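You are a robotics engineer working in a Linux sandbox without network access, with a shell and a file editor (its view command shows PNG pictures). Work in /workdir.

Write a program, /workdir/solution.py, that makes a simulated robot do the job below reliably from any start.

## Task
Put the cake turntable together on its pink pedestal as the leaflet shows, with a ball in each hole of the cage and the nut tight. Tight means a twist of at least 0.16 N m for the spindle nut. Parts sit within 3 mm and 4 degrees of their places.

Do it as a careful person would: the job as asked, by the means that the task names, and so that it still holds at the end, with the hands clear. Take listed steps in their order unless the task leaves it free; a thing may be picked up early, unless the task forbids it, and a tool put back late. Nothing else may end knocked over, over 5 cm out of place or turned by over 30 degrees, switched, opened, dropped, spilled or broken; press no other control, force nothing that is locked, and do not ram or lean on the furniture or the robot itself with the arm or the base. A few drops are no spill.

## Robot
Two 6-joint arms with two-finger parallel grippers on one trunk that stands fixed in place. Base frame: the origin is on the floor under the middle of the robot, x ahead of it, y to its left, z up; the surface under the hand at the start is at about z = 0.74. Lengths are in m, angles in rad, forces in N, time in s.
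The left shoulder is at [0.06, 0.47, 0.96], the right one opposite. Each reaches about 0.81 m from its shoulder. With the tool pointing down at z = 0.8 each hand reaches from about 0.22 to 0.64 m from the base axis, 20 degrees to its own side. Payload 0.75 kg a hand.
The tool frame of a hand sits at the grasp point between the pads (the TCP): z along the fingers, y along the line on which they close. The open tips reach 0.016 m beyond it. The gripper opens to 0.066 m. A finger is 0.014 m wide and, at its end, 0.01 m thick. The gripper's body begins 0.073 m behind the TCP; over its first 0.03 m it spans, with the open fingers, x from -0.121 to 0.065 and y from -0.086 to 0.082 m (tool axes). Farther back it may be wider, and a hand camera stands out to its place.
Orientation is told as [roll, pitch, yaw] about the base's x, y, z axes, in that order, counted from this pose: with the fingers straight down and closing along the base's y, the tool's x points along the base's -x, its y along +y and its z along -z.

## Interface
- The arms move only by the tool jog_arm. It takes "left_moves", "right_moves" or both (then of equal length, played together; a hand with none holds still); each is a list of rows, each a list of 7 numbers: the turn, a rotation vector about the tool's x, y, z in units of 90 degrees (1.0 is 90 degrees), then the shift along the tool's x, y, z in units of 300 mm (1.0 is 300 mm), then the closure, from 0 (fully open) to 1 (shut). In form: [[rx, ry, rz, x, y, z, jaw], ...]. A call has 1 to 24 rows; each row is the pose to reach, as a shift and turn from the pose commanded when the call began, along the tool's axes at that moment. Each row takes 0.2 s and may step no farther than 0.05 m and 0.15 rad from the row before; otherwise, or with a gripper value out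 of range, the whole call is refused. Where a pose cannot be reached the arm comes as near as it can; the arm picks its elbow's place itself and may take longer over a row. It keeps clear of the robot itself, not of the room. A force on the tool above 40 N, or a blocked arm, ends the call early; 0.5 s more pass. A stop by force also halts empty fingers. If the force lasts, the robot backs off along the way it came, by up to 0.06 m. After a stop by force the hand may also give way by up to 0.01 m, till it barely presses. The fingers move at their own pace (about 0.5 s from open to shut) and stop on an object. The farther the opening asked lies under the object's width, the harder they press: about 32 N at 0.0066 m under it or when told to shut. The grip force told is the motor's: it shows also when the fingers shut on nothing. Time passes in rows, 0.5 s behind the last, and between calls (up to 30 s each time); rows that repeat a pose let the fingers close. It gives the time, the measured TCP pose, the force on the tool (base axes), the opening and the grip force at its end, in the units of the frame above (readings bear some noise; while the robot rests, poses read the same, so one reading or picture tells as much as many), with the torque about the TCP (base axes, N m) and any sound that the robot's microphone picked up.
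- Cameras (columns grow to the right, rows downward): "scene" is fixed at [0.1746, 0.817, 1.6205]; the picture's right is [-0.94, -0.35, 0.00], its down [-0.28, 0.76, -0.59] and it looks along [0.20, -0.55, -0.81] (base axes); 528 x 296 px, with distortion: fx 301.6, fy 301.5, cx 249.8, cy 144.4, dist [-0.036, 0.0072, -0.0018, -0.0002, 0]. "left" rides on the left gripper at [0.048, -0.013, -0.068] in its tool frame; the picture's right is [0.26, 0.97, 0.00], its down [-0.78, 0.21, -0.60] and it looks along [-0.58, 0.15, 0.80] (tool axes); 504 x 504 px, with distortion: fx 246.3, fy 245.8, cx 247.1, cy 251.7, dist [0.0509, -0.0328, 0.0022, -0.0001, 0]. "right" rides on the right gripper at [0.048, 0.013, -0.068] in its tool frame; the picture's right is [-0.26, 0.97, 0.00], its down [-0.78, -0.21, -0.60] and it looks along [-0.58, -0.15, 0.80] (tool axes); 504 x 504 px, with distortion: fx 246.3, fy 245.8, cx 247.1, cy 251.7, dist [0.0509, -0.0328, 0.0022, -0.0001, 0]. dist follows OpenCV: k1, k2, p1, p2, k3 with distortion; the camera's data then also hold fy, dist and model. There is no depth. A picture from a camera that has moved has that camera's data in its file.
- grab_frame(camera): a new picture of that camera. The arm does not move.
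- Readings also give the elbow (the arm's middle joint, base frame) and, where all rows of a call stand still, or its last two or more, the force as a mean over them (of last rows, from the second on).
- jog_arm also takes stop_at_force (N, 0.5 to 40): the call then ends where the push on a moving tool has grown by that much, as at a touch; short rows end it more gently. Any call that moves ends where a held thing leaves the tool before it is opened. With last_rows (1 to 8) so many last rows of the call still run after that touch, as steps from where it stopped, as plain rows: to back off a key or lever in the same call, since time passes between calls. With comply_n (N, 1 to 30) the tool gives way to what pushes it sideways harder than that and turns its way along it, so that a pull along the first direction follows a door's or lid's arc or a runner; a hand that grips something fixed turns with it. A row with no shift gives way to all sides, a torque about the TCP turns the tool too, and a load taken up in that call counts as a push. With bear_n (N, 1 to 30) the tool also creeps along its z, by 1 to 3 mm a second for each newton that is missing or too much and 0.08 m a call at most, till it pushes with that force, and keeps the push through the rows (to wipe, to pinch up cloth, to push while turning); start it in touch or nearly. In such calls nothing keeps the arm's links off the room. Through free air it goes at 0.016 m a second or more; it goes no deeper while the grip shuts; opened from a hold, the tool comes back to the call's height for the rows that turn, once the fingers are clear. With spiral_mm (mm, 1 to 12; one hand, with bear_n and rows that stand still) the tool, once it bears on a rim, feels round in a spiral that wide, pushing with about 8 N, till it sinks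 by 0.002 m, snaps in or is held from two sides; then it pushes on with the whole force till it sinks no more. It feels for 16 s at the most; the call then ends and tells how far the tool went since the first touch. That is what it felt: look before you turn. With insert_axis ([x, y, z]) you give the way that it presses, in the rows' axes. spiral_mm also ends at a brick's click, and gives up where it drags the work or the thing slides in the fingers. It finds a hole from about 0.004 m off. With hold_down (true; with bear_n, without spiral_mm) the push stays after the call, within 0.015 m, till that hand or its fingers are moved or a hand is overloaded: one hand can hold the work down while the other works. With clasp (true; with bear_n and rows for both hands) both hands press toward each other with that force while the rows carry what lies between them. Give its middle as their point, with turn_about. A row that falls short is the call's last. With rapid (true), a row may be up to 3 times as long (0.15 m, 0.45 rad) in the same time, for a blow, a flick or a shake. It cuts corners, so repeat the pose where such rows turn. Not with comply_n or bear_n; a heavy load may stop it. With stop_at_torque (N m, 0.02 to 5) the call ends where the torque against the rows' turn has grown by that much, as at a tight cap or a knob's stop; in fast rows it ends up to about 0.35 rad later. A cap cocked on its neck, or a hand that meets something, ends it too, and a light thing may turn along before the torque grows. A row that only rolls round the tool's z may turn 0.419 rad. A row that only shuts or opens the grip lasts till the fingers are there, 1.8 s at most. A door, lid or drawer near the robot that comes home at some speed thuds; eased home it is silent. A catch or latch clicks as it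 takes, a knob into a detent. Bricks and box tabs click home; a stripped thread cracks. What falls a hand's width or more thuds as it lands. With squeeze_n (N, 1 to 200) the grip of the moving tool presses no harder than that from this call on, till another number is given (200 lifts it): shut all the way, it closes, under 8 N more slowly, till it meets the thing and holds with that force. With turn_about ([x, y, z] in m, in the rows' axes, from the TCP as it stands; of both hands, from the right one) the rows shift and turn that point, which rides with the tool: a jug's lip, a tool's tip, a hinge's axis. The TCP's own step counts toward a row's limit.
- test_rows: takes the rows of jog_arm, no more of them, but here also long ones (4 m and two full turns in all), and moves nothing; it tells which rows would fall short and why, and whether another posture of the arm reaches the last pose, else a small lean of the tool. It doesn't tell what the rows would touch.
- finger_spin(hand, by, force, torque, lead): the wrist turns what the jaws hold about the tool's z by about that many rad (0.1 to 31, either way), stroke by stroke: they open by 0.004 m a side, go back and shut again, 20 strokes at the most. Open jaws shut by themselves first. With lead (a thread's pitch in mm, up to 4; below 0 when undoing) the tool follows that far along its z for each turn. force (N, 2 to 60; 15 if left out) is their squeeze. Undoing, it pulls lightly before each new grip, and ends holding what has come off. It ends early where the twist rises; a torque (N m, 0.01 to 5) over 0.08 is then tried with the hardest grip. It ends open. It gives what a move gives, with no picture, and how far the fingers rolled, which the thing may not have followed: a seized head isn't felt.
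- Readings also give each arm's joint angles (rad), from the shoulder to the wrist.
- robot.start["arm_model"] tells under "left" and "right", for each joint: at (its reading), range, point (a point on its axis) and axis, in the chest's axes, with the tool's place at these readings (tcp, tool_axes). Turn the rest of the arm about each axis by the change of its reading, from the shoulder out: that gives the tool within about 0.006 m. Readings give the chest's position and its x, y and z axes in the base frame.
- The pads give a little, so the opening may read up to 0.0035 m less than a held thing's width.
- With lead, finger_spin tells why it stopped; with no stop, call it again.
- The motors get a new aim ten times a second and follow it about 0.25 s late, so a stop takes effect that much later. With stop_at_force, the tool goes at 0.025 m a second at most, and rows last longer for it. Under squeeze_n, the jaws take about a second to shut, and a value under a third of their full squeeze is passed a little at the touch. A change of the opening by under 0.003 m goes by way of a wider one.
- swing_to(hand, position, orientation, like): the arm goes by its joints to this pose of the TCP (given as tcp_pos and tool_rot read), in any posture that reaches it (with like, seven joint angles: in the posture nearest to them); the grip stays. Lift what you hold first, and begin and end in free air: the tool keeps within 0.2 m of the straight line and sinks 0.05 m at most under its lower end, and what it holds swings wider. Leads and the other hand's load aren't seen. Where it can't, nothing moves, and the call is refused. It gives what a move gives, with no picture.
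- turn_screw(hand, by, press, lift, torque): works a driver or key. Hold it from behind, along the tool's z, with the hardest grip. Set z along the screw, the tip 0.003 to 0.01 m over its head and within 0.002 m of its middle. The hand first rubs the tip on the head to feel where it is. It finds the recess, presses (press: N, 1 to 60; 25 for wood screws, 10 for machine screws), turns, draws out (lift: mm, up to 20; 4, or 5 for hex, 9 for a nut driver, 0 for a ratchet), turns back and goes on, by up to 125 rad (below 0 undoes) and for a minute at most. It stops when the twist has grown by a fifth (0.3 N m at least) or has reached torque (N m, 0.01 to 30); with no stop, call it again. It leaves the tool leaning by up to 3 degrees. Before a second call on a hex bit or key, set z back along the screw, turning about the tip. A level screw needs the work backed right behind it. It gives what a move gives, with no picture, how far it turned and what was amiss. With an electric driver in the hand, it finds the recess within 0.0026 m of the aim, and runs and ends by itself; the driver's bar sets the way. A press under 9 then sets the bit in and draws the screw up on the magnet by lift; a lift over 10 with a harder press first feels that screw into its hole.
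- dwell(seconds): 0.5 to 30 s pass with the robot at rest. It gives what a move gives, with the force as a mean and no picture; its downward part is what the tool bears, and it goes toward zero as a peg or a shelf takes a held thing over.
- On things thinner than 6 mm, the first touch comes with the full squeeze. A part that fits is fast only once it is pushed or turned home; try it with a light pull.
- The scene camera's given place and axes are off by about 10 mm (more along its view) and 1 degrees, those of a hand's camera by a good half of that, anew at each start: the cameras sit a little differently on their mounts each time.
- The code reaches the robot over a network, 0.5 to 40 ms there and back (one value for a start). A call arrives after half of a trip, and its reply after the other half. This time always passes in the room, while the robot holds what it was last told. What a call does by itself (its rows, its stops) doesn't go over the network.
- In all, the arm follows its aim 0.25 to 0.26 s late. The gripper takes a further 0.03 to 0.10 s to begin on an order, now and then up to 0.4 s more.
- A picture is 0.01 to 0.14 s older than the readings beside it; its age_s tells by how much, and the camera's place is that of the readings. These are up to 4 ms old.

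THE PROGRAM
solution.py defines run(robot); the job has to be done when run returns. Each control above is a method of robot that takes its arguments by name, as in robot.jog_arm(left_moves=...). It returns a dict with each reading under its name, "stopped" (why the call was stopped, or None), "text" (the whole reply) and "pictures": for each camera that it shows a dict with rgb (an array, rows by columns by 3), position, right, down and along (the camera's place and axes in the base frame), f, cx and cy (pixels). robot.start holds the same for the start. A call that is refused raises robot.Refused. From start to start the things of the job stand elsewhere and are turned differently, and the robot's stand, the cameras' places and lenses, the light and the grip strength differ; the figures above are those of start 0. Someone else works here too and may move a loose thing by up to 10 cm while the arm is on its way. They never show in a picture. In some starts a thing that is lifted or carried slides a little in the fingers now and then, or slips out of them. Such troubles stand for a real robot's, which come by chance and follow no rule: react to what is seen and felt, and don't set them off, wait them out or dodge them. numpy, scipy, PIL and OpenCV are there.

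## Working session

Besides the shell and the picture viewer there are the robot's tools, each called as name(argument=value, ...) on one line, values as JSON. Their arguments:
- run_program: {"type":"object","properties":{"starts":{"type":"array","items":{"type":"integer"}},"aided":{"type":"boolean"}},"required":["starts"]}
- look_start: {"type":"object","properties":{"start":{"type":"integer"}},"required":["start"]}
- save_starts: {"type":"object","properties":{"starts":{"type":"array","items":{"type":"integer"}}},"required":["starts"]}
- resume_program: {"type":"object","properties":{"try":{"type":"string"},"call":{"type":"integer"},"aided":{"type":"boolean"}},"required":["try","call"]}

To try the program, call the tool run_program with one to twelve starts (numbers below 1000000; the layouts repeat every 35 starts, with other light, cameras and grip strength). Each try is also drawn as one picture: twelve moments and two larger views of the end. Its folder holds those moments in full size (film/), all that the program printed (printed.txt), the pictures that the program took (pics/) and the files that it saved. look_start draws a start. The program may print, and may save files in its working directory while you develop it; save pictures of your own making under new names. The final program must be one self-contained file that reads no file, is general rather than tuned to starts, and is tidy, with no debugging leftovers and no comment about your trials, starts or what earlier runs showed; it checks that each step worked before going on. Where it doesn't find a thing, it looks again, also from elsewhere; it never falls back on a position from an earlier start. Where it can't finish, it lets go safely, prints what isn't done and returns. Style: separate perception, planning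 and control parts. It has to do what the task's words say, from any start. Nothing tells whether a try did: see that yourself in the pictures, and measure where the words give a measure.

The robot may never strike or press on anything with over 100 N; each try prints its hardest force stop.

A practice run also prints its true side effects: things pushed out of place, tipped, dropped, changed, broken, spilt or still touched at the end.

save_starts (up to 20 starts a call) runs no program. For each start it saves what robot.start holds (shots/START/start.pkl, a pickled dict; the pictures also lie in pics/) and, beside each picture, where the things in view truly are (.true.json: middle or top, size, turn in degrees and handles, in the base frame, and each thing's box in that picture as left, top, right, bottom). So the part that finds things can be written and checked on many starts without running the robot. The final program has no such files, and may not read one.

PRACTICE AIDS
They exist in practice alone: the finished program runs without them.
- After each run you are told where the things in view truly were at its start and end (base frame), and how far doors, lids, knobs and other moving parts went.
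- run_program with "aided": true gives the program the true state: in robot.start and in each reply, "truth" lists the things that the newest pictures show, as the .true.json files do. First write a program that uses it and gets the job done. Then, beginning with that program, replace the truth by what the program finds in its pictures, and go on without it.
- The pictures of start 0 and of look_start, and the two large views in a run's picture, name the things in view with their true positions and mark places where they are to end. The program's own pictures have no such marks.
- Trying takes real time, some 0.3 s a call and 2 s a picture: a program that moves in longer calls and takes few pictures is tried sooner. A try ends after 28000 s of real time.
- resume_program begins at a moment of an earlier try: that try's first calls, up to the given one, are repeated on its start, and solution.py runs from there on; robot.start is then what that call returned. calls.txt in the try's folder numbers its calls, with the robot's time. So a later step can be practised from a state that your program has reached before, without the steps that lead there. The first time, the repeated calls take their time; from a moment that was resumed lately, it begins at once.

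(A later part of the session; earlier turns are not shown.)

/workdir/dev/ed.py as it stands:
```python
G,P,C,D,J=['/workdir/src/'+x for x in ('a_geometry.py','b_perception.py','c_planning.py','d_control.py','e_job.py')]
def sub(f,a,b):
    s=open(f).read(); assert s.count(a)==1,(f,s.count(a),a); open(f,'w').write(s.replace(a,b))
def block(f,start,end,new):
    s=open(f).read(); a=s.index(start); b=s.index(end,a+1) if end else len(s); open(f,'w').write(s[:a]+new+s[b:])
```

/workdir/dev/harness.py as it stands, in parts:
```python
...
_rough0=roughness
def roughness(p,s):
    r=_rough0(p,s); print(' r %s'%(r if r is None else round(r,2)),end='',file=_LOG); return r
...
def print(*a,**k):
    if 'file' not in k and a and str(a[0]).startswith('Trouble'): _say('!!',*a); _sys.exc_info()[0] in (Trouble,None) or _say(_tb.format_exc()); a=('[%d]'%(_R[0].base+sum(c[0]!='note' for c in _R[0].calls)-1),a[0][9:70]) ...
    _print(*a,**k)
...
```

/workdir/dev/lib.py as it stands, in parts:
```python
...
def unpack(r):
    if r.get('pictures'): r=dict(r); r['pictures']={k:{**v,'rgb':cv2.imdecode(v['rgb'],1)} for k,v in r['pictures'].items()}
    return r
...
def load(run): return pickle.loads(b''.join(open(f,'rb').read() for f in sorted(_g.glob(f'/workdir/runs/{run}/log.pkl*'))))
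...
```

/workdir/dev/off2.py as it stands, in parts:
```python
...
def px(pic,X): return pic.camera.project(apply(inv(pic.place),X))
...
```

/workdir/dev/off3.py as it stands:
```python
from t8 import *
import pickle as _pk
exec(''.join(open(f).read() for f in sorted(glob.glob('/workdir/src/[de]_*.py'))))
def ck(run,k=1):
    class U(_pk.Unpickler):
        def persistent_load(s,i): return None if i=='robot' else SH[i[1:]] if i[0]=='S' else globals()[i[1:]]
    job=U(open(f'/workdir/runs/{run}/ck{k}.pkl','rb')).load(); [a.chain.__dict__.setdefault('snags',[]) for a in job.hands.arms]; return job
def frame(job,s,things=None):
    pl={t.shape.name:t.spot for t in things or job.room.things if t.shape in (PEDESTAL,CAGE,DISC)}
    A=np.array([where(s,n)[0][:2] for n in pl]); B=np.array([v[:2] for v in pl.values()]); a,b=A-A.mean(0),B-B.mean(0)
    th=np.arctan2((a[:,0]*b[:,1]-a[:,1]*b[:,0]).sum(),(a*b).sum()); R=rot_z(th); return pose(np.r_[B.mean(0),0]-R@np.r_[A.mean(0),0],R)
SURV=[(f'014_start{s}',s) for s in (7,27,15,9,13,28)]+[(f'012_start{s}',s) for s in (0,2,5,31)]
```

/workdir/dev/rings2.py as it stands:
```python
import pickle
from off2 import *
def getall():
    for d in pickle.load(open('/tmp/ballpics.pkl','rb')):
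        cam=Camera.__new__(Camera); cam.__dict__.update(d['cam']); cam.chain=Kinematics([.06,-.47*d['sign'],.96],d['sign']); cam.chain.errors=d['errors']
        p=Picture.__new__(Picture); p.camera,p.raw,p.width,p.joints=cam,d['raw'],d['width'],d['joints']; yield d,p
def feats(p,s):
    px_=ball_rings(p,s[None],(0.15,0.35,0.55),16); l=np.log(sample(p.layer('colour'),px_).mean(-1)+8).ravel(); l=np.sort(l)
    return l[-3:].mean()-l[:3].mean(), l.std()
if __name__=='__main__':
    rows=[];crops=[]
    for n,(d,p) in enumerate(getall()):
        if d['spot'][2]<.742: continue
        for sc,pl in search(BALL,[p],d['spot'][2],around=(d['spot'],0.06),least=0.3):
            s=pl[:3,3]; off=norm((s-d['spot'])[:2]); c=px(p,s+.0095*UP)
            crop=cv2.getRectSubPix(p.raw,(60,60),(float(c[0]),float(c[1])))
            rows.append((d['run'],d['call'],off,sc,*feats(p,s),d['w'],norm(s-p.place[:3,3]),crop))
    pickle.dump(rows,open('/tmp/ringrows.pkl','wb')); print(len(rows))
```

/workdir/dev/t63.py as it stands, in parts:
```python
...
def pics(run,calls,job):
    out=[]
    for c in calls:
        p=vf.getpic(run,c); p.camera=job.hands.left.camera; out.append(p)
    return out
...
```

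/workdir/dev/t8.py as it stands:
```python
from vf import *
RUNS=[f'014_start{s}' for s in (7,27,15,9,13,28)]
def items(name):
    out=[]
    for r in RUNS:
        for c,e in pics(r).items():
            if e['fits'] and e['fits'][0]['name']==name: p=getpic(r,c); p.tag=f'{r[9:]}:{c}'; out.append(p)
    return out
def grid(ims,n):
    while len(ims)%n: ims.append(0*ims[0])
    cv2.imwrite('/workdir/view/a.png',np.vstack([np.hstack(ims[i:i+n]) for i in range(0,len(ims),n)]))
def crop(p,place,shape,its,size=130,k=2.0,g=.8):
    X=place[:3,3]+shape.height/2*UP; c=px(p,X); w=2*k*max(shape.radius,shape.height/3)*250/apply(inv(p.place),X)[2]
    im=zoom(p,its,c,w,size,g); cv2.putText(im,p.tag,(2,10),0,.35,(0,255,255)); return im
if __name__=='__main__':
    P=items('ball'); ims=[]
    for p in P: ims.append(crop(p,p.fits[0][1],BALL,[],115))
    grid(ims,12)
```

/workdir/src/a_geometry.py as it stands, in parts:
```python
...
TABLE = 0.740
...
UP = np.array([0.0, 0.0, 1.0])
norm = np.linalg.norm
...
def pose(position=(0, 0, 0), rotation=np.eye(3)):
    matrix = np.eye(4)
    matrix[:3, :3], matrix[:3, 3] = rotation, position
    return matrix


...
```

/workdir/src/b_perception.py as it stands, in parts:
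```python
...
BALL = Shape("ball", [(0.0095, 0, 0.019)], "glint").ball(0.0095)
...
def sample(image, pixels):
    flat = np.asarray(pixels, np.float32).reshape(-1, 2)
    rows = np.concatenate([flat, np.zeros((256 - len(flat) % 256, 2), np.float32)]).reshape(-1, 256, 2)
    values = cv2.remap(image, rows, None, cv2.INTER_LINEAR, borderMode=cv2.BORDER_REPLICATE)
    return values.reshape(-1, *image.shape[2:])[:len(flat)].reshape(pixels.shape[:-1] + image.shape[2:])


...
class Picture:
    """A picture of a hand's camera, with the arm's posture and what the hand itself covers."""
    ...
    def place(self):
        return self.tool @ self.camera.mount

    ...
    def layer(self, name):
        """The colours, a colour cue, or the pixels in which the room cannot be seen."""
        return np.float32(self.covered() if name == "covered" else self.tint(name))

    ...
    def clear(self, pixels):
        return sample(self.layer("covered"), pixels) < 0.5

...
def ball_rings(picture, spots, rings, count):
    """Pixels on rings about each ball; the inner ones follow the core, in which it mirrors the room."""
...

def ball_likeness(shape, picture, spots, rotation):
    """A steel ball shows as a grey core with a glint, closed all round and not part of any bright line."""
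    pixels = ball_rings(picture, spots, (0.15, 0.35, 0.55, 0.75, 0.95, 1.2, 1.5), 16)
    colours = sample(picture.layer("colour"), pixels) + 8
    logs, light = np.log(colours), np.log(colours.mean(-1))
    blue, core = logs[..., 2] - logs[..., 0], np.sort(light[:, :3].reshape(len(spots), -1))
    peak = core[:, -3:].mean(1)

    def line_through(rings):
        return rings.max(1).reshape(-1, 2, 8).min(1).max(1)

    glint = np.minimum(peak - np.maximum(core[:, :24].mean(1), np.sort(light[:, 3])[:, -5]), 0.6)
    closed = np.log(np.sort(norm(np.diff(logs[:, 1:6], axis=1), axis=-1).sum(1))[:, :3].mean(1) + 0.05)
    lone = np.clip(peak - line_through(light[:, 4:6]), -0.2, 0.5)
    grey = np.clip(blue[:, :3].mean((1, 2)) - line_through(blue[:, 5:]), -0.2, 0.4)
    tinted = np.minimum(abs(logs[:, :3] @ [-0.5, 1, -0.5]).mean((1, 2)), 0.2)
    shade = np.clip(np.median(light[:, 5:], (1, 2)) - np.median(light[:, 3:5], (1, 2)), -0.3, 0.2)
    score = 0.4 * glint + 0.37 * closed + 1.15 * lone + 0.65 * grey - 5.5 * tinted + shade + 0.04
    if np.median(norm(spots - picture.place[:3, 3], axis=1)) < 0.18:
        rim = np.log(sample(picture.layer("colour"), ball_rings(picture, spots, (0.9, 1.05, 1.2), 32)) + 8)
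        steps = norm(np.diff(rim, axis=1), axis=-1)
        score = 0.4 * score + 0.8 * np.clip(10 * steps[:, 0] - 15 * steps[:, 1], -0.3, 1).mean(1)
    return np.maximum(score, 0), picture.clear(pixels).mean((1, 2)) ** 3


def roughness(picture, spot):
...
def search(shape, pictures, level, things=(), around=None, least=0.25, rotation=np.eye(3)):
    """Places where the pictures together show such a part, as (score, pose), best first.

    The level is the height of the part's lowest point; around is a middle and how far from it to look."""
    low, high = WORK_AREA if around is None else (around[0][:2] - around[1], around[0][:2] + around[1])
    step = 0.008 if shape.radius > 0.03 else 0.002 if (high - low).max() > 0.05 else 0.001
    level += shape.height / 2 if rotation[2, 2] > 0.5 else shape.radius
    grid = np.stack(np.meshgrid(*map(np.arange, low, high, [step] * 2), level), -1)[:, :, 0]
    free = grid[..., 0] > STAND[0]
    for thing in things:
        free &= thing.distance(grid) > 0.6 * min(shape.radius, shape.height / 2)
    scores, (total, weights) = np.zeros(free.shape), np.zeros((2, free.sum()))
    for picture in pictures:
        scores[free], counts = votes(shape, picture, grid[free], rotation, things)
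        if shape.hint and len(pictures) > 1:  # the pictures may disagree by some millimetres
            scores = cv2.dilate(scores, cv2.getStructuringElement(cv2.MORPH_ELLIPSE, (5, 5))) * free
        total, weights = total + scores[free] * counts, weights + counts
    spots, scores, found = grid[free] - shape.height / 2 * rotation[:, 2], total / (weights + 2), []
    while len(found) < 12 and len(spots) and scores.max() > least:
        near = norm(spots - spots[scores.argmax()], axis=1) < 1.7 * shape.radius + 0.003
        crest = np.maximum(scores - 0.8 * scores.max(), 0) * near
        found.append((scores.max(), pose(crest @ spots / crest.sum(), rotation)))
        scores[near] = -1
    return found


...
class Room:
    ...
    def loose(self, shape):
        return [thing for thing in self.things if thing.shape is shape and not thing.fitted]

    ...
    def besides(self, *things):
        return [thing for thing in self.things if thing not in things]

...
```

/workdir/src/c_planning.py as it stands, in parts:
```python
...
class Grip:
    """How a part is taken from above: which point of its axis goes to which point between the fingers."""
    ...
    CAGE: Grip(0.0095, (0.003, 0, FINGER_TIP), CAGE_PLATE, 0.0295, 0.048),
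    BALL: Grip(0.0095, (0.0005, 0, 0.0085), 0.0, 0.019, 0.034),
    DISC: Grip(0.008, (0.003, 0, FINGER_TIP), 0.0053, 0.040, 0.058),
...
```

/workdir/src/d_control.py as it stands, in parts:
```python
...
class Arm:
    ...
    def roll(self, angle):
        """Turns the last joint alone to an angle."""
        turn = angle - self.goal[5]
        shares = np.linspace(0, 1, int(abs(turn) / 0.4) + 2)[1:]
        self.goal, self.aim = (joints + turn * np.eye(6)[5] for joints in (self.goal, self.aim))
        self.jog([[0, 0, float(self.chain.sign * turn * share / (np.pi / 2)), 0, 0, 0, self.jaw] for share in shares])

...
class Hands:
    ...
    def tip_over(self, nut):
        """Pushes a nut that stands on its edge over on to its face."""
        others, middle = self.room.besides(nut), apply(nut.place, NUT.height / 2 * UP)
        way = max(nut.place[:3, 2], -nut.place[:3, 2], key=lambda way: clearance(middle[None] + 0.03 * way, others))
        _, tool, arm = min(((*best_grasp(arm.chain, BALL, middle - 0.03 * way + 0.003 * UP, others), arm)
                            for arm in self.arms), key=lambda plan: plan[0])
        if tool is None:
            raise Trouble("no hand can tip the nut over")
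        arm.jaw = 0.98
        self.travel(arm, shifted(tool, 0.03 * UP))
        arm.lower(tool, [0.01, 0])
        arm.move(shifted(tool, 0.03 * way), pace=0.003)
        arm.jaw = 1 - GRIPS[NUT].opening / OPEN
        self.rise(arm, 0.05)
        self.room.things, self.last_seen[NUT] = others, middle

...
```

View /workdir/view/a.png

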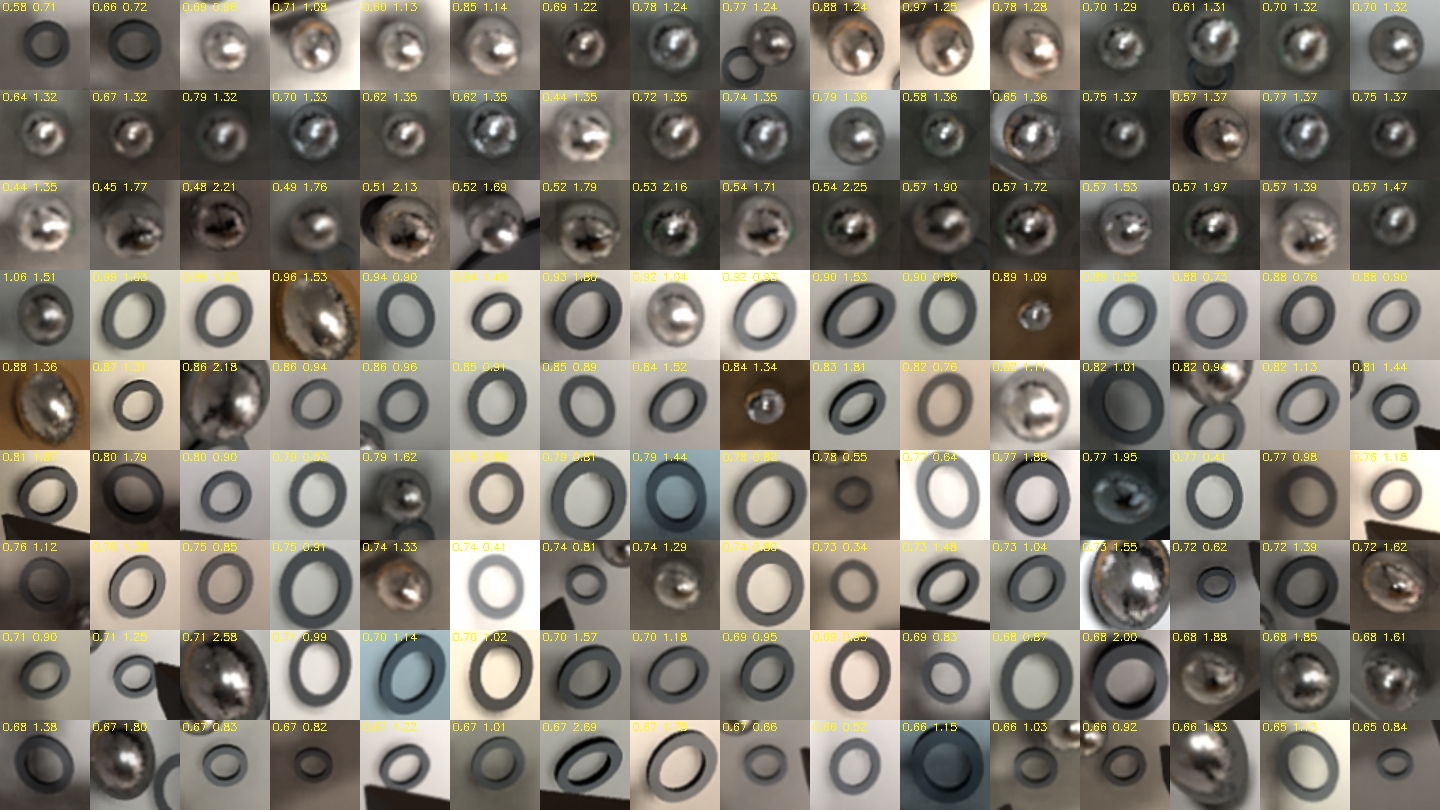

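```bash
cd /workdir/dev; export OMP_NUM_THREADS=1 OPENBLAS_NUM_THREADS=1; cat > rings3.py <<'EOF'
from rings2 import *
def F(light):
    n=len(light); a=light[:,:2].reshape(n,-1); b=light[:,:3].reshape(n,-1)
    mad=lambda x: np.median(abs(x-np.median(x,1,keepdims=True)),1)
    return np.c_[mad(a),mad(b),np.median(abs(np.diff(light[:,:3],axis=1)).reshape(n,-1),1),np.median(abs(light[:,:3]-np.roll(light[:,:3],2,2)).reshape(n,-1),1), b.max(1)-np.percentile(b,70,axis=1)]
rows=[]
for n,(d,p) in enumerate(getall()):
    if d['spot'][2]<.742 and n%3: continue
    for sc,pl in search(BALL,[p],d['spot'][2],around=(d['spot'],0.06 if d['spot'][2]>.742 else .012),least=0.3):
        s=pl[:3,3]; off=norm((s-d['spot'])[:2]); c=px(p,s+.0095*UP)
        crop=cv2.getRectSubPix(p.raw,(60,60),(float(c[0]),float(c[1])))
        l=np.log(sample(p.layer('colour'),ball_rings(p,s[None],(0.15,0.35,0.55),16)).mean(-1)+8)
        rows.append((d['run'],d['call'],off,sc,F(l)[0],d['w'],norm(s-p.place[:3,3]),crop))
pickle.dump(rows,open('/tmp/ringrows.pkl','wb')); print(len(rows))
EOF
timeout 570 python3 rings3.py; cat > /tmp/t3.py <<'EOF'
import pickle,numpy as np,cv2,sys
R=pickle.load(open('/tmp/ringrows.pkl','rb')); K=int(sys.argv[1])
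pos=[r for r in R if r[2]<.004 and r[5]>16.4]; neg=[r for r in R if (r[2]>.012 or r[5]<=16.4) and r[3]>.45]
for n,S in (('pos',pos),('neg',neg)):
    A=np.array([r[4] for r in S]); print(n,len(S)); print(np.percentile(A,[0,.5,1,5,25,50,60,70,80],axis=0).round(3).T)
def sheet(S):
    ims=[]
    for r in S:
        im=cv2.resize(r[-1][:,:,::-1],(90,90)); cv2.putText(im,'%.2f %.3f'%(r[3],r[4][K]),(2,10),0,.35,(0,0,255)); ims.append(im)
    while len(ims)%16: ims.append(0*ims[0])
    return np.vstack([np.hstack(ims[i:i+16]) for i in range(0,len(ims),16)])
neg=sorted(neg,key=lambda r:r[4][K])
cv2.imwrite('/workdir/view/a.png',np.vstack([sheet(sorted(pos,key=lambda r:r[4][K])[:16]),sheet(neg[len(neg)//2:][:96])]))
EOF
python3 /tmp/t3.py 3
```

```text
944
pos 465
[[0.013 0.097 0.107 0.138 0.244 0.333 0.366 0.408 0.444]
 [0.034 0.141 0.143 0.169 0.241 0.306 0.33  0.356 0.391]
 [0.076 0.115 0.126 0.164 0.247 0.341 0.379 0.434 0.506]
 [0.025 0.126 0.153 0.194 0.243 0.277 0.293 0.313 0.34 ]
 [0.029 0.26  0.34  0.468 0.644 0.743 0.782 0.823 0.87 ]]
neg 213
[[0.001 0.001 0.004 0.013 0.025 0.056 0.076 0.103 0.162]
 [0.003 0.005 0.01  0.029 0.058 0.107 0.131 0.156 0.206]
 [0.022 0.025 0.027 0.05  0.112 0.169 0.189 0.225 0.263]
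 [0.003 0.006 0.007 0.013 0.035 0.07  0.094 0.138 0.179]
 [0.001 0.002 0.009 0.02  0.047 0.087 0.137 0.246 0.464]]
```

View /workdir/view/a.png

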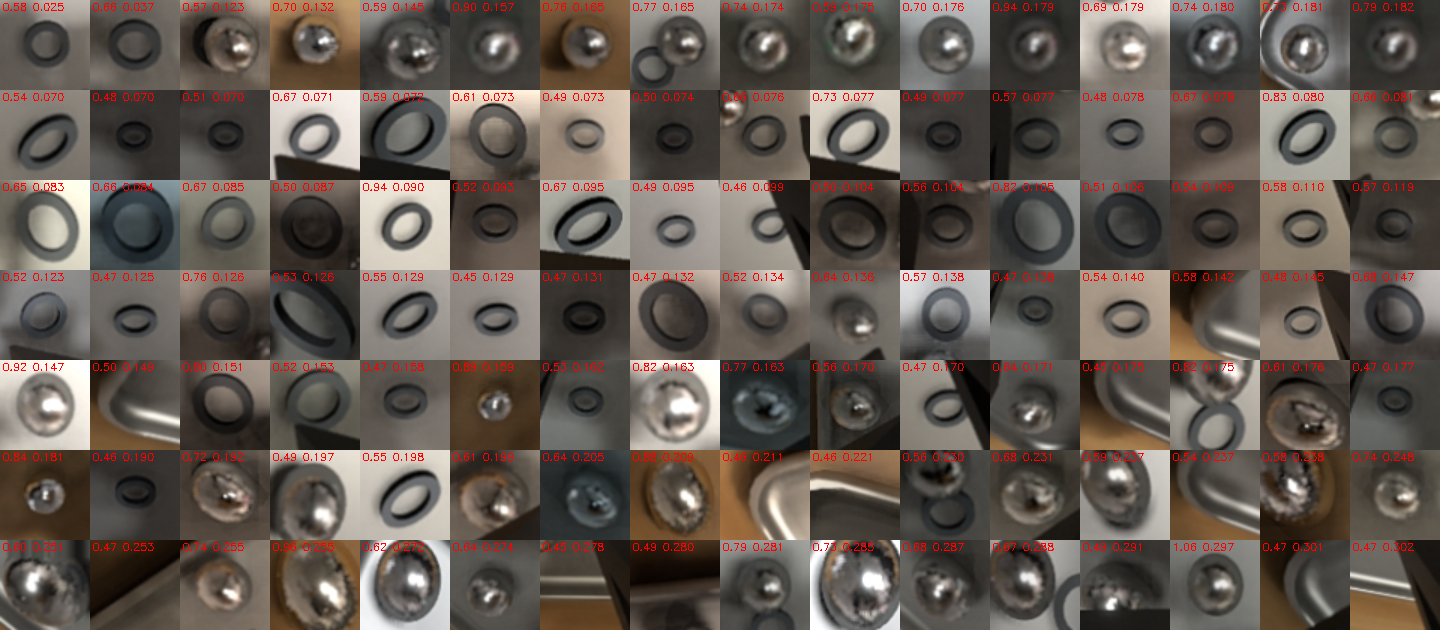

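```bash
cd /workdir; export OMP_NUM_THREADS=1 OPENBLAS_NUM_THREADS=1; cat > /tmp/e1.py <<'EOF'
from ed import *
sub(P,'''    return np.maximum(score, 0), picture.clear(pixels).mean((1, 2)) ** 3''','''    shine = np.clip((core[:, -1] - core[:, 33] - SH0) / SH1, 0, 1)  # a tray's empty ring is as round, but dull inside
    return np.maximum(score, 0) * shine, picture.clear(pixels).mean((1, 2)) ** 3''')
sub(P,'''def ball_likeness(''','''SH0,SH1=0.1,0.2
def ball_likeness(''')
sub(C,'''BALL: Grip(0.0095, (0.0005, 0, 0.0085), 0.0, 0.019, 0.034),''','''BALL: Grip(0.011, (0.0005, 0, 0.0085), 0.0, 0.019, 0.034),  # the fingertips stay above a tray's ring seats''')
sub(D,'''middle - 0.03 * way + 0.003 * UP''','''middle - 0.03 * way + 0.002 * UP''')
EOF
PYTHONPATH=dev:$PYTHONPATH python3 /tmp/e1.py; cd dev; cat > rings4.py <<'EOF'
import off3,vf
from off3 import *
for run in sys.argv[1:]:
    job=ck(run,1); room=job.room; O=vf.pics(run); cams={a.hand:a.camera for a in job.hands.arms}
    P=[Picture(cams[e['hand']],unpack(e['shot'])['pictures'][e['hand']],e['last'][e['hand']+'_width']) for k,e in O.items() if k<=job.ncall]; vf._C.clear()
    balls=np.array([t.spot for t in room.loose(BALL)]); others=room.besides(*room.loose(BALL)); s=run
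    for sh in ((-1,.1),(.1,.2),(.05,.15)):
        off3.SH0,off3.SH1=sh
        R=search(BALL,P,TABLE+.002,others,least=.15); t=[sc for sc,pl in R if norm((balls-pl[:3,3])[:,:2],axis=1).min()<.008]; f=[sc for sc,pl in R if norm((balls-pl[:3,3])[:,:2],axis=1).min()>=.008]
        s+=' | %d %.2f %.2f'%(len(t),min(t),max(f,default=0))
    print(s,flush=True)
EOF
timeout 570 python3 rings4.py $(cd ../runs; ls -d 043_* 037_*)
```

```text
037_start222 | 6 0.70 0.33 | 6 0.70 0.33 | 6 0.70 0.33
037_start223 | 6 0.64 0.35 | 6 0.64 0.35 | 6 0.64 0.35
037_start224 | 6 0.61 0.43 | 6 0.61 0.43 | 6 0.61 0.43
037_start225 | 6 0.78 0.20 | 6 0.78 0.20 | 6 0.78 0.20
037_start226 | 6 0.63 0.24 | 6 0.63 0.24 | 6 0.63 0.24
037_start227 | 6 0.78 0.26 | 6 0.78 0.26 | 6 0.78 0.26
037_start228 | 6 0.85 0.17 | 6 0.85 0.17 | 6 0.85 0.17
037_start229 | 6 0.87 0.27 | 6 0.87 0.27 | 6 0.87 0.27
037_start230 | 6 0.66 0.18 | 6 0.66 0.18 | 6 0.66 0.18
037_start231 | 6 0.74 0.30 | 6 0.74 0.30 | 6 0.74 0.30
037_start232 | 6 0.75 0.27 | 6 0.75 0.27 | 6 0.75 0.27
037_start233 | 6 0.64 0.17 | 6 0.64 0.17 | 6 0.64 0.17
043_start234 | 6 0.60 0.25 | 6 0.60 0.25 | 6 0.60 0.25
043_start235 | 6 0.49 0.21 | 6 0.49 0.21 | 6 0.49 0.21
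043_start236 | 6 0.77 0.24 | 6 0.77 0.24 | 6 0.77 0.24
043_start237 | 6 0.68 0.16 | 6 0.68 0.16 | 6 0.68 0.16
043_start238 | 6 0.61 0.19 | 6 0.61 0.19 | 6 0.61 0.19
043_start239 | 6 0.71 0.22 | 6 0.71 0.22 | 6 0.71 0.22
043_start240 | 6 0.72 0.27 | 6 0.72 0.27 | 6 0.72 0.27
043_start241 | 6 0.72 0.21 | 6 0.72 0.21 | 6 0.72 0.21
043_start242 | 6 0.67 0.39 | 6 0.67 0.39 | 6 0.67 0.39
043_start243 | 6 0.56 0.20 | 6 0.56 0.20 | 6 0.56 0.20
043_start244 | 6 0.75 0.33 | 6 0.75 0.33 | 6 0.75 0.33
043_start245 | 6 0.45 0.29 | 6 0.45 0.29 | 6 0.45 0.29
```

```bash
cd /workdir/dev; export OMP_NUM_THREADS=1 OPENBLAS_NUM_THREADS=1; sed -i 's/off3.SH0,off3.SH1=sh/search.__globals__.update(SH0=sh[0],SH1=sh[1])/' rings4.py; timeout 570 python3 rings4.py $(cd ../runs; ls -d 043_* 037_start22[2-6])
```

```text
037_start222 | 6 0.72 0.33 | 6 0.70 0.33 | 6 0.71 0.33
037_start223 | 6 0.64 0.43 | 6 0.64 0.35 | 6 0.64 0.43
037_start224 | 6 0.63 0.43 | 6 0.61 0.43 | 6 0.63 0.43
037_start225 | 6 0.78 0.28 | 6 0.78 0.20 | 6 0.78 0.20
037_start226 | 6 0.67 0.31 | 6 0.63 0.24 | 6 0.67 0.24
043_start234 | 6 0.64 0.36 | 6 0.60 0.25 | 6 0.64 0.25
043_start235 | 6 0.54 0.24 | 6 0.49 0.21 | 6 0.54 0.21
043_start236 | 6 0.79 0.36 | 6 0.77 0.24 | 6 0.79 0.35
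043_start237 | 6 0.69 0.37 | 6 0.68 0.16 | 6 0.69 0.22
043_start238 | 6 0.63 0.28 | 6 0.61 0.19 | 6 0.63 0.22
043_start239 | 6 0.71 0.31 | 6 0.71 0.22 | 6 0.71 0.26
043_start240 | 6 0.72 0.37 | 6 0.72 0.27 | 6 0.72 0.27
043_start241 | 6 0.73 0.34 | 6 0.72 0.21 | 6 0.73 0.21
043_start242 | 6 0.69 0.39 | 6 0.67 0.39 | 6 0.69 0.39
043_start243 | 6 0.62 0.30 | 6 0.56 0.20 | 6 0.60 0.20
043_start244 | 6 0.75 0.33 | 6 0.75 0.33 | 6 0.75 0.33
043_start245 | 6 0.52 0.29 | 6 0.45 0.29 | 6 0.51 0.29
```

```bash
cd /workdir; export OMP_NUM_THREADS=1 OPENBLAS_NUM_THREADS=1; cat > /tmp/e1.py <<'EOF'
from ed import *
sub(P,'''SH0,SH1=0.1,0.2
''','')
block(P,'''    if np.median(norm(spots - picture.place[:3, 3], axis=1)) < 0.18:''','''def roughness(''','''    shine = core[:, -1] - core[:, 33] - 0.05  # a tray's empty ring seat is as round as a ball, but dull inside
    if np.median(norm(spots - picture.place[:3, 3], axis=1)) < 0.18:
        rim = np.log(sample(picture.layer("colour"), ball_rings(picture, spots, (0.9, 1.05, 1.2), 32)) + 8)
        steps = norm(np.diff(rim, axis=1), axis=-1)
        score, shine = 0.4 * score + 0.8 * np.clip(10 * steps[:, 0] - 15 * steps[:, 1], -0.3, 1).mean(1), shine - 0.08
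    return np.maximum(score, 0) * np.clip(shine / 0.15, 0, 1), picture.clear(pixels).mean((1, 2)) ** 3


''')
EOF
PYTHONPATH=dev:$PYTHONPATH python3 /tmp/e1.py; cd dev; timeout 570 python3 rings3.py; cat > /tmp/t3.py <<'EOF'
import pickle,numpy as np,cv2,sys
R=pickle.load(open('/tmp/ringrows.pkl','rb')); K=4
pos=[r for r in R if r[2]<.004 and r[5]>16.4]; neg=[r for r in R if (r[2]>.004 or r[5]<=16.4) and r[3]>.38]
print(len(pos),len(neg),np.percentile([r[3] for r in pos],[0,1,5,50]))
def sheet(S):
    ims=[]
    for r in S:
        im=cv2.resize(r[-1][:,:,::-1],(90,90)); cv2.putText(im,'%.2f %.0f'%(r[3],r[2]*1e3),(2,10),0,.35,(0,0,255)); ims.append(im)
    while len(ims)%16: ims.append(0*ims[0])
    return np.vstack([np.hstack(ims[i:i+16]) for i in range(0,len(ims),16)])
cv2.imwrite('/workdir/view/a.png',np.vstack([sheet(sorted(pos,key=lambda r:r[3])[:16]),sheet(sorted(neg,key=lambda r:r[2])[:96])]))
EOF
python3 /tmp/t3.py
```

```text
732
461 139 [0.44454555 0.51241909 0.57931924 0.7765395 ]
```

View /workdir/view/a.png

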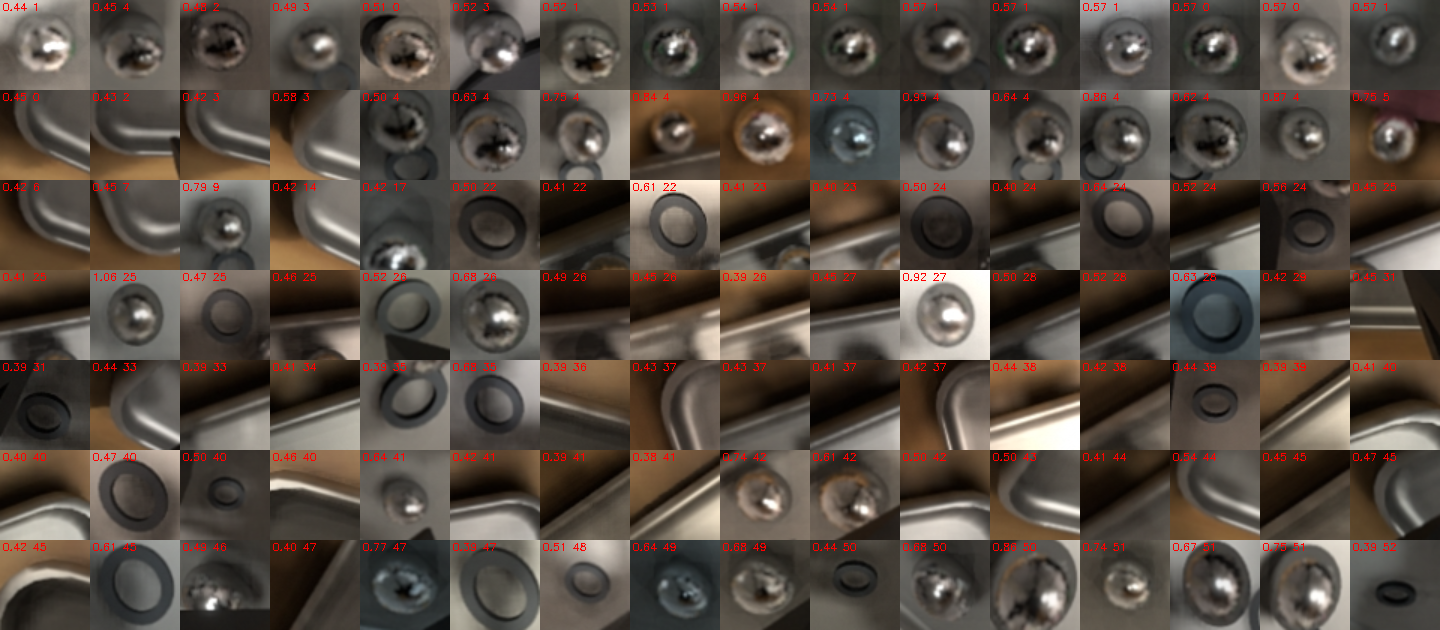

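```bash
cd /workdir; export OMP_NUM_THREADS=1 OPENBLAS_NUM_THREADS=1; cat > /tmp/e1.py <<'EOF'
from ed import *
sub(P,'''        score, shine = 0.4 * score + 0.8 * np.clip(10 * steps[:, 0] - 15 * steps[:, 1], -0.3, 1).mean(1), shine - 0.08
''','''        score = 0.4 * score + 0.8 * np.clip(10 * steps[:, 0] - 15 * steps[:, 1], -0.3, 1).mean(1)
        mottle = np.median(abs(light[:, :3] - np.roll(light[:, :3], 2, 2)), (1, 2))
        shine = np.minimum(shine - 0.1, 2.5 * (mottle - 0.07))
''')
sub(P,'''        near = norm(spots - spots[scores.argmax()], axis=1) < 1.7 * shape.radius + 0.003
        crest = np.maximum(scores - 0.8 * scores.max(), 0) * near
        found.append((scores.max(), pose(crest @ spots / crest.sum(), rotation)))
        scores[near] = -1
''','''        apart = norm(spots - spots[scores.argmax()], axis=1)
        crest = np.maximum(scores - 0.8 * scores.max(), 0) * (apart < shape.radius + 0.001)
        found.append((scores.max(), pose(crest @ spots / crest.sum(), rotation)))
        scores[apart < 1.7 * shape.radius + 0.003] = -1
''')
EOF
PYTHONPATH=dev:$PYTHONPATH python3 /tmp/e1.py; cd dev; timeout 570 python3 rings3.py; python3 /tmp/t3.py
```

```text
722
460 131 [0.44454555 0.51234754 0.57931633 0.77766978]
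```

View /workdir/view/a.png

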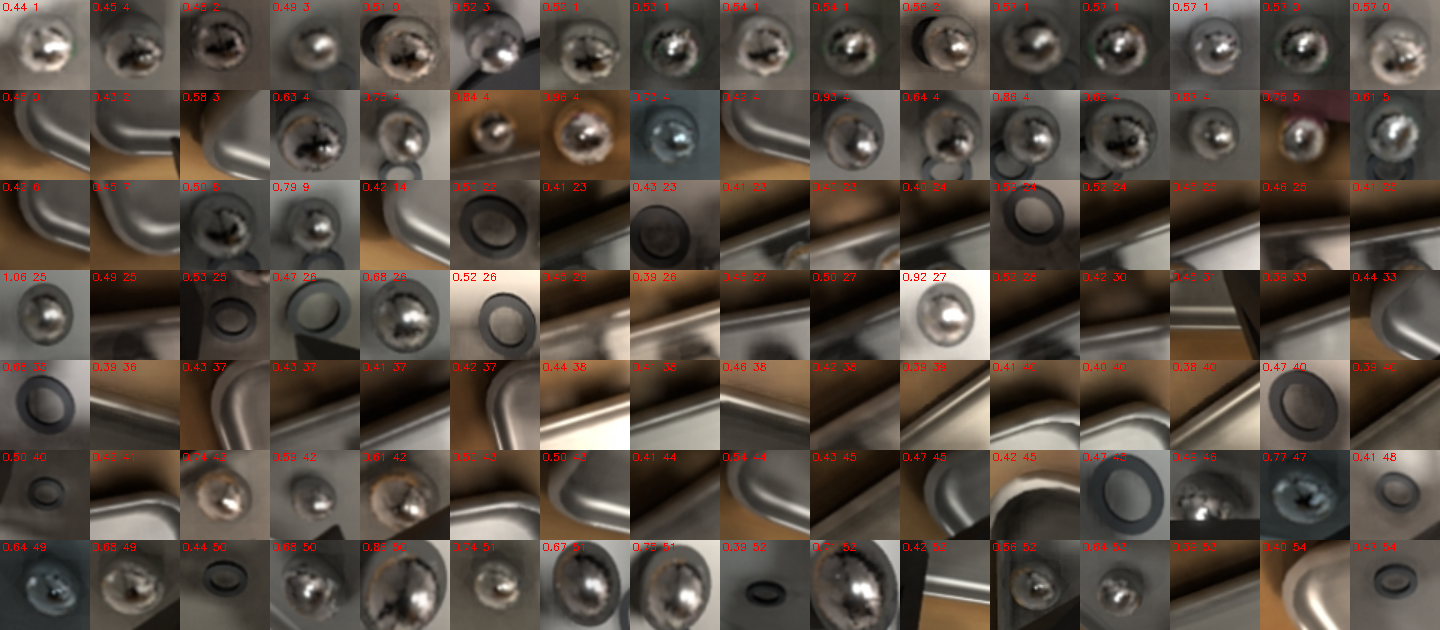

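```bash
cd /workdir; f() { grep -v "fit holes" runs/$1/dev.txt | sed 's/ r [0-9]\.[0-9][0-9]\?//g; s/ r None//g' | cut -c1-330 | awk -v a=$2 -v b=$3 '$1>=a && $1<=b'; }; f 043_start244 386 416; echo; f 043_start240 326 400 | grep -v " roll "; echo; f 043_start242 312 332
```

```text
386   r move [478.2, -74.1, 816.5] lean 0.08 miss [1.4, -0.2, 2.2] w 34.0 
388   r move [472.2, -69.1, 786.5] lean 0.08 miss [1.6, -1.2, 1.0] w 34.0 
390   r move [471.0, -69.5, 770.2] lean 0.08 miss [0.6, 0.3, 1.5] w 34.0 
391   r move [471.0, -69.5, 762.0] lean 0.08 miss [-0.8, -1.2, -1.2] w 33.9 
392   r jaw 0 w 16.6 33.5 
393 !! Trouble: the right arm stopped short (stopped in row 5 (right hand): the held thing left the tool; the commanded pose is now the measured one).
394   r jaw 0.044 w 43.7 0.1 
395   r move [468.8, -70.3, 820.9] lean 0.07 miss [-3.6, -5.9, -20.0] w 43.7 
397   r move [442.1, -56.7, 947.3] lean 0.18 miss [1.2, -0.6, -2.1] w 43.7 
399   r move [461.3, -77.6, 949.6] lean 0.07 miss [-1.7, 0.1, -1.4] w 43.7 
401   r move [481.7, -97.3, 947.3] lean 0.18 miss [-1.0, 0.6, 1.6] w 43.7 
404   r move [597.3, -97.4, 817.1] lean 0.56 miss [0.6, -0.2, 1.6] w 33.7 
406   r move [590.3, -98.8, 787.1] lean 0.56 miss [0.3, 0.1, 0.4] w 33.7 
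408   r move [587.9, -93.1, 770.8] lean 0.56 miss [2.9, 0.9, 3.1] w 33.7 
409   r move [587.9, -93.1, 765.6] lean 0.56 miss [1.7, 0.7, 3.9] w 33.7 
410   r move [587.9, -93.1, 762.6] lean 0.56 miss [-1.2, 0.3, -0.6] w 33.7 
411   r jaw 0 w 2.9 32.8 
412 !! Trouble: the right arm stopped short (row 1 (row 1: the arm can't take that pose from this posture; short by 0.0 m and 0.052 rad)).
412 cpu 52.899
413   r move [589.2, -95.8, 801.5] lean 0.56 miss [-4.8, 0.3, -6.3] w 33.7 
416   r move [320.0, -500.0, 970.0] lean 0.00 miss [-0.8, 1.7, 1.6] w 33.7 

326   l move [527.2, 247.2, 783.7] lean 0.00 miss [-0.6, 1.3, -1.1] w 44.4 
327   fit nut [527.3, 247.2, 740.9] moved [-0.6, -0.2, 0.4] tilt [0.5, -0.5] 0.75 36
328   l move [527.3, 247.2, 767.4] lean 0.00 miss [0.3, 0.2, 0.2] w 44.4 
329   l move [527.3, 247.2, 759.1] lean 0.00 miss [-0.5, 0.6, -0.7] w 44.4 
330   l jaw 0 w 26.9 32.9 
331   l move [527.3, 247.2, 799.1] lean 0.00 miss [-1.3, 0.2, -2.1] w 26.9 
333   l move [388.7, 139.5, 896.4] lean 0.00 miss [0.5, 0.4, -1.4] w 26.9 
334   fit nut [388.2, 141.5, 878.0] moved [-0.0, 0.3, 0.2] tilt [-20.8, 16.2] 0.618 21
334   held nut [-2.2, -0.1, 16.3] [-23.5, 13.8, -999.6] at [388.2, 141.5, 878.0] [-20.8, 16.2]
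334   fit turntable [388.9, 140.9, 741.8] moved [0.8, -0.4, 0.8] tilt [-9.4, -11.1] 0.928 90
335   l move [388.8, 137.6, 879.0] lean 0.00 miss [0.8, 1.5, -1.6] w 26.9 
336   fit nut [388.6, 140.1, 860.8] moved [0.1, -0.2, -0.4] tilt [-39.1, 52.4] 0.706 24
336   held nut [-2.0, -0.1, 16.6] [-66.5, 18.8, -997.6] at [388.6, 140.1, 860.8] [-39.1, 52.4]
336   fit turntable [389.1, 140.4, 741.5] moved [1.1, 0.6, -0.3] tilt [-10.5, -5.7] 0.889 88
337   l move [389.0, 137.5, 872.1] lean 0.00 miss [0.4, -1.0, 0.5] w 26.9 
338   l move [389.0, 137.5, 869.1] lean 0.00 miss [-0.8, 0.1, 0.5] w 26.9 
339   l move [389.0, 137.5, 862.3] lean 0.00 miss [0.5, 0.1, 3.4] w 26.9 
340   l move [389.0, 137.5, 881.1] lean 0.00 miss [-1.0, 1.1, -0.8] w 26.9 
341   fit nut [386.7, 139.3, 863.0] moved [-0.2, -0.0, -0.1] tilt [-30.7, 57.1] 0.706 24
341   held nut [-2.1, 0.1, 16.7] [-73.3, 15.4, -997.2] at [386.7, 139.3, 863.0] [-30.7, 57.1]
341   fit turntable [389.2, 140.4, 741.7] moved [1.1, 0.6, 0.2] tilt [-11.6, -9.2] 0.935 87
342   l move [389.1, 137.2, 872.4] lean 0.00 miss [-0.6, 0.2, -0.6] w 26.9 
343   l move [389.1, 137.2, 869.4] lean 0.00 miss [-2.2, 1.9, -2.7] w 26.9 
344   l move [389.1, 137.2, 885.4] lean 0.00 miss [0.7, -0.1, 0.7] w 26.9 
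345   l move [389.1, 137.2, 875.4] lean 0.00 miss [2.1, -1.3, 2.6] w 26.9 
346   l move [389.1, 137.2, 869.4] lean 0.00 miss [1.2, -0.3, -0.2] w 26.9 
347   l move [389.1, 137.2, 885.4] lean 0.00 miss [-0.8, 0.5, -0.6] w 26.9 
348   l move [389.1, 137.2, 875.4] lean 0.00 miss [-0.0, -0.4, 0.8] w 26.9 
349   l move [389.1, 137.2, 869.4] lean 0.00 miss [-0.2, 0.4, -0.7] w 26.9 
350   l move [389.1, 137.2, 862.6] lean 0.00 miss [0.8, -0.1, 3.2] w 26.9 
351   nudge [-0.0, -0.0, -5.0] [390.9, 134.7, 865.9]
364   nudge [0.0, 0.0, 4.0] [377.6, 133.8, 864.0]
365   fit nut [378.3, 133.1, 848.0] moved [-0.5, -0.3, 0.7] tilt [27.5, -61.1] 0.412 14
365   held nut NONE
365   fit turntable [389.3, 141.0, 740.9] moved [1.1, 1.5, -0.8] tilt [-9.1, -4.8] 0.951 97
366 !! Trouble: the nut has not caught the thread.
367   l move [389.1, 137.2, 901.6] lean 0.00 miss [-1.7, 0.0, -2.2] w 26.5 
368   l move [389.4, 138.2, 896.7] lean 0.00 miss [1.1, 0.2, 0.5] w 26.5 
369   fit nut [389.9, 140.3, 880.3] moved [0.2, 0.6, 0.2] tilt [-51.4, 55.3] 0.529 18
369   held nut [-2.6, -0.3, 16.5] [-65.5, 28.9, -997.4] at [389.9, 140.3, 880.3] [-51.4, 55.3]
369   fit turntable [389.4, 140.8, 741.8] moved [0.9, 0.2, 0.9] tilt [-9.0, -10.5] 0.931 94
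370   l move [389.4, 136.9, 879.3] lean 0.00 miss [0.9, 0.0, -0.9] w 26.5 
371   fit nut [389.4, 138.8, 861.5] moved [-0.0, 0.2, -0.4] tilt [-61.2, 14.7] 0.647 22
371   held nut [-2.8, -0.4, 16.9] [-33.8, 49.8, -998.2] at [389.4, 138.8, 861.5] [-61.2, 14.7]
371   fit turntable [389.3, 140.3, 741.2] moved [0.8, 0.4, -0.6] tilt [-10.7, -7.9] 0.911 92
372   l move [389.3, 136.7, 872.1] lean 0.00 miss [-0.7, -0.1, -0.5] w 26.5 
373   l move [389.3, 136.7, 869.1] lean 0.00 miss [-1.2, -0.4, -0.3] w 26.5 
374   l move [389.3, 136.7, 885.1] lean 0.00 miss [-0.8, 0.3, -1.2] w 26.5 
375   l move [389.3, 136.7, 875.1] lean 0.00 miss [0.8, 0.0, 0.5] w 26.5 
376   l move [389.3, 136.7, 869.1] lean 0.00 miss [0.7, 1.2, -0.9] w 26.5 
377   l move [389.3, 136.7, 885.1] lean 0.00 miss [-0.5, 1.1, -1.2] w 26.5 
378   l move [389.3, 136.7, 875.1] lean 0.00 miss [-0.6, 1.2, -1.8] w 26.5 
379   l move [389.3, 136.7, 869.1] lean 0.00 miss [1.1, -0.5, 1.6] w 26.5 
380   l move [389.3, 136.7, 885.1] lean 0.00 miss [0.1, -0.1, 1.1] w 26.5 
381   l move [389.3, 136.7, 875.1] lean 0.00 miss [-0.2, -0.6, 1.5] w 26.5 
382   l move [389.3, 136.7, 869.1] lean 0.00 miss [-0.4, -0.3, -0.3] w 26.5 
383   l move [389.3, 136.7, 862.3] lean 0.00 miss [1.2, 1.2, 0.8] w 26.5 
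384   nudge [-0.0, -0.0, -5.0] [390.5, 138.1, 862.0]

312   l move [502.4, 216.6, 864.2] lean 0.00 miss [-1.0, 0.9, -0.8] w 33.9 
313 cpu 6.757
313 STEP 10 a ball in each hole
314   l move [484.2, 260.9, 945.1] lean 0.00 miss [0.5, 0.7, 0.9] w 33.9 
315 cpu 0.299
315 STEP 11 the disc
316   l move [482.1, 261.1, 897.3] lean 0.32 miss [-0.1, 1.8, 0.7] w 33.9 
317   fit turntable [483.1, 261.1, 740.4] moved [-0.9, 0.4, 0.2] tilt [6.5, -7.1] 0.878 79
318   l move [545.4, 63.5, 825.5] lean 0.32 miss [-0.4, 0.5, 4.1] w 58.2 
319   fit disc [546.8, 62.2, 743.9] moved [-0.1, -0.1, 0.1] tilt [-0.7, 2.2] 0.071 7
319 !! Trouble: the disc is not where it was.
320   l move [545.4, 63.5, 865.5] lean 0.32 miss [-1.9, 1.0, -1.9] w 58.2 
321   l move [538.9, 106.0, 944.1] lean 0.26 miss [-2.2, 1.6, -1.1] w 58.2 
323   l move [519.8, 85.0, 946.3] lean 0.21 miss [0.0, 1.9, -0.9] w 58.2 
325   l move [502.5, 62.5, 944.1] lean 0.26 miss [-0.0, 1.3, 3.2] w 58.2 
328   l move [482.1, 263.0, 897.7] lean 0.39 miss [0.1, 0.2, 0.6] w 58.2 
329   fit turntable [484.0, 261.8, 740.0] moved [0.3, 1.4, -0.5] tilt [1.3, -3.3] 0.759 63
330   l move [555.6, 66.1, 825.6] lean 0.40 miss [1.6, 0.3, 2.2] w 58.2 
331   fit disc [557.6, 65.2, 745.0] moved [-0.4, 1.1, 1.4] tilt [-1.0, 8.5] 0.989 92
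332   l move [555.2, 67.2, 796.9] lean 0.40 miss [-1.1, 0.8, 1.5] w 58.2 
```

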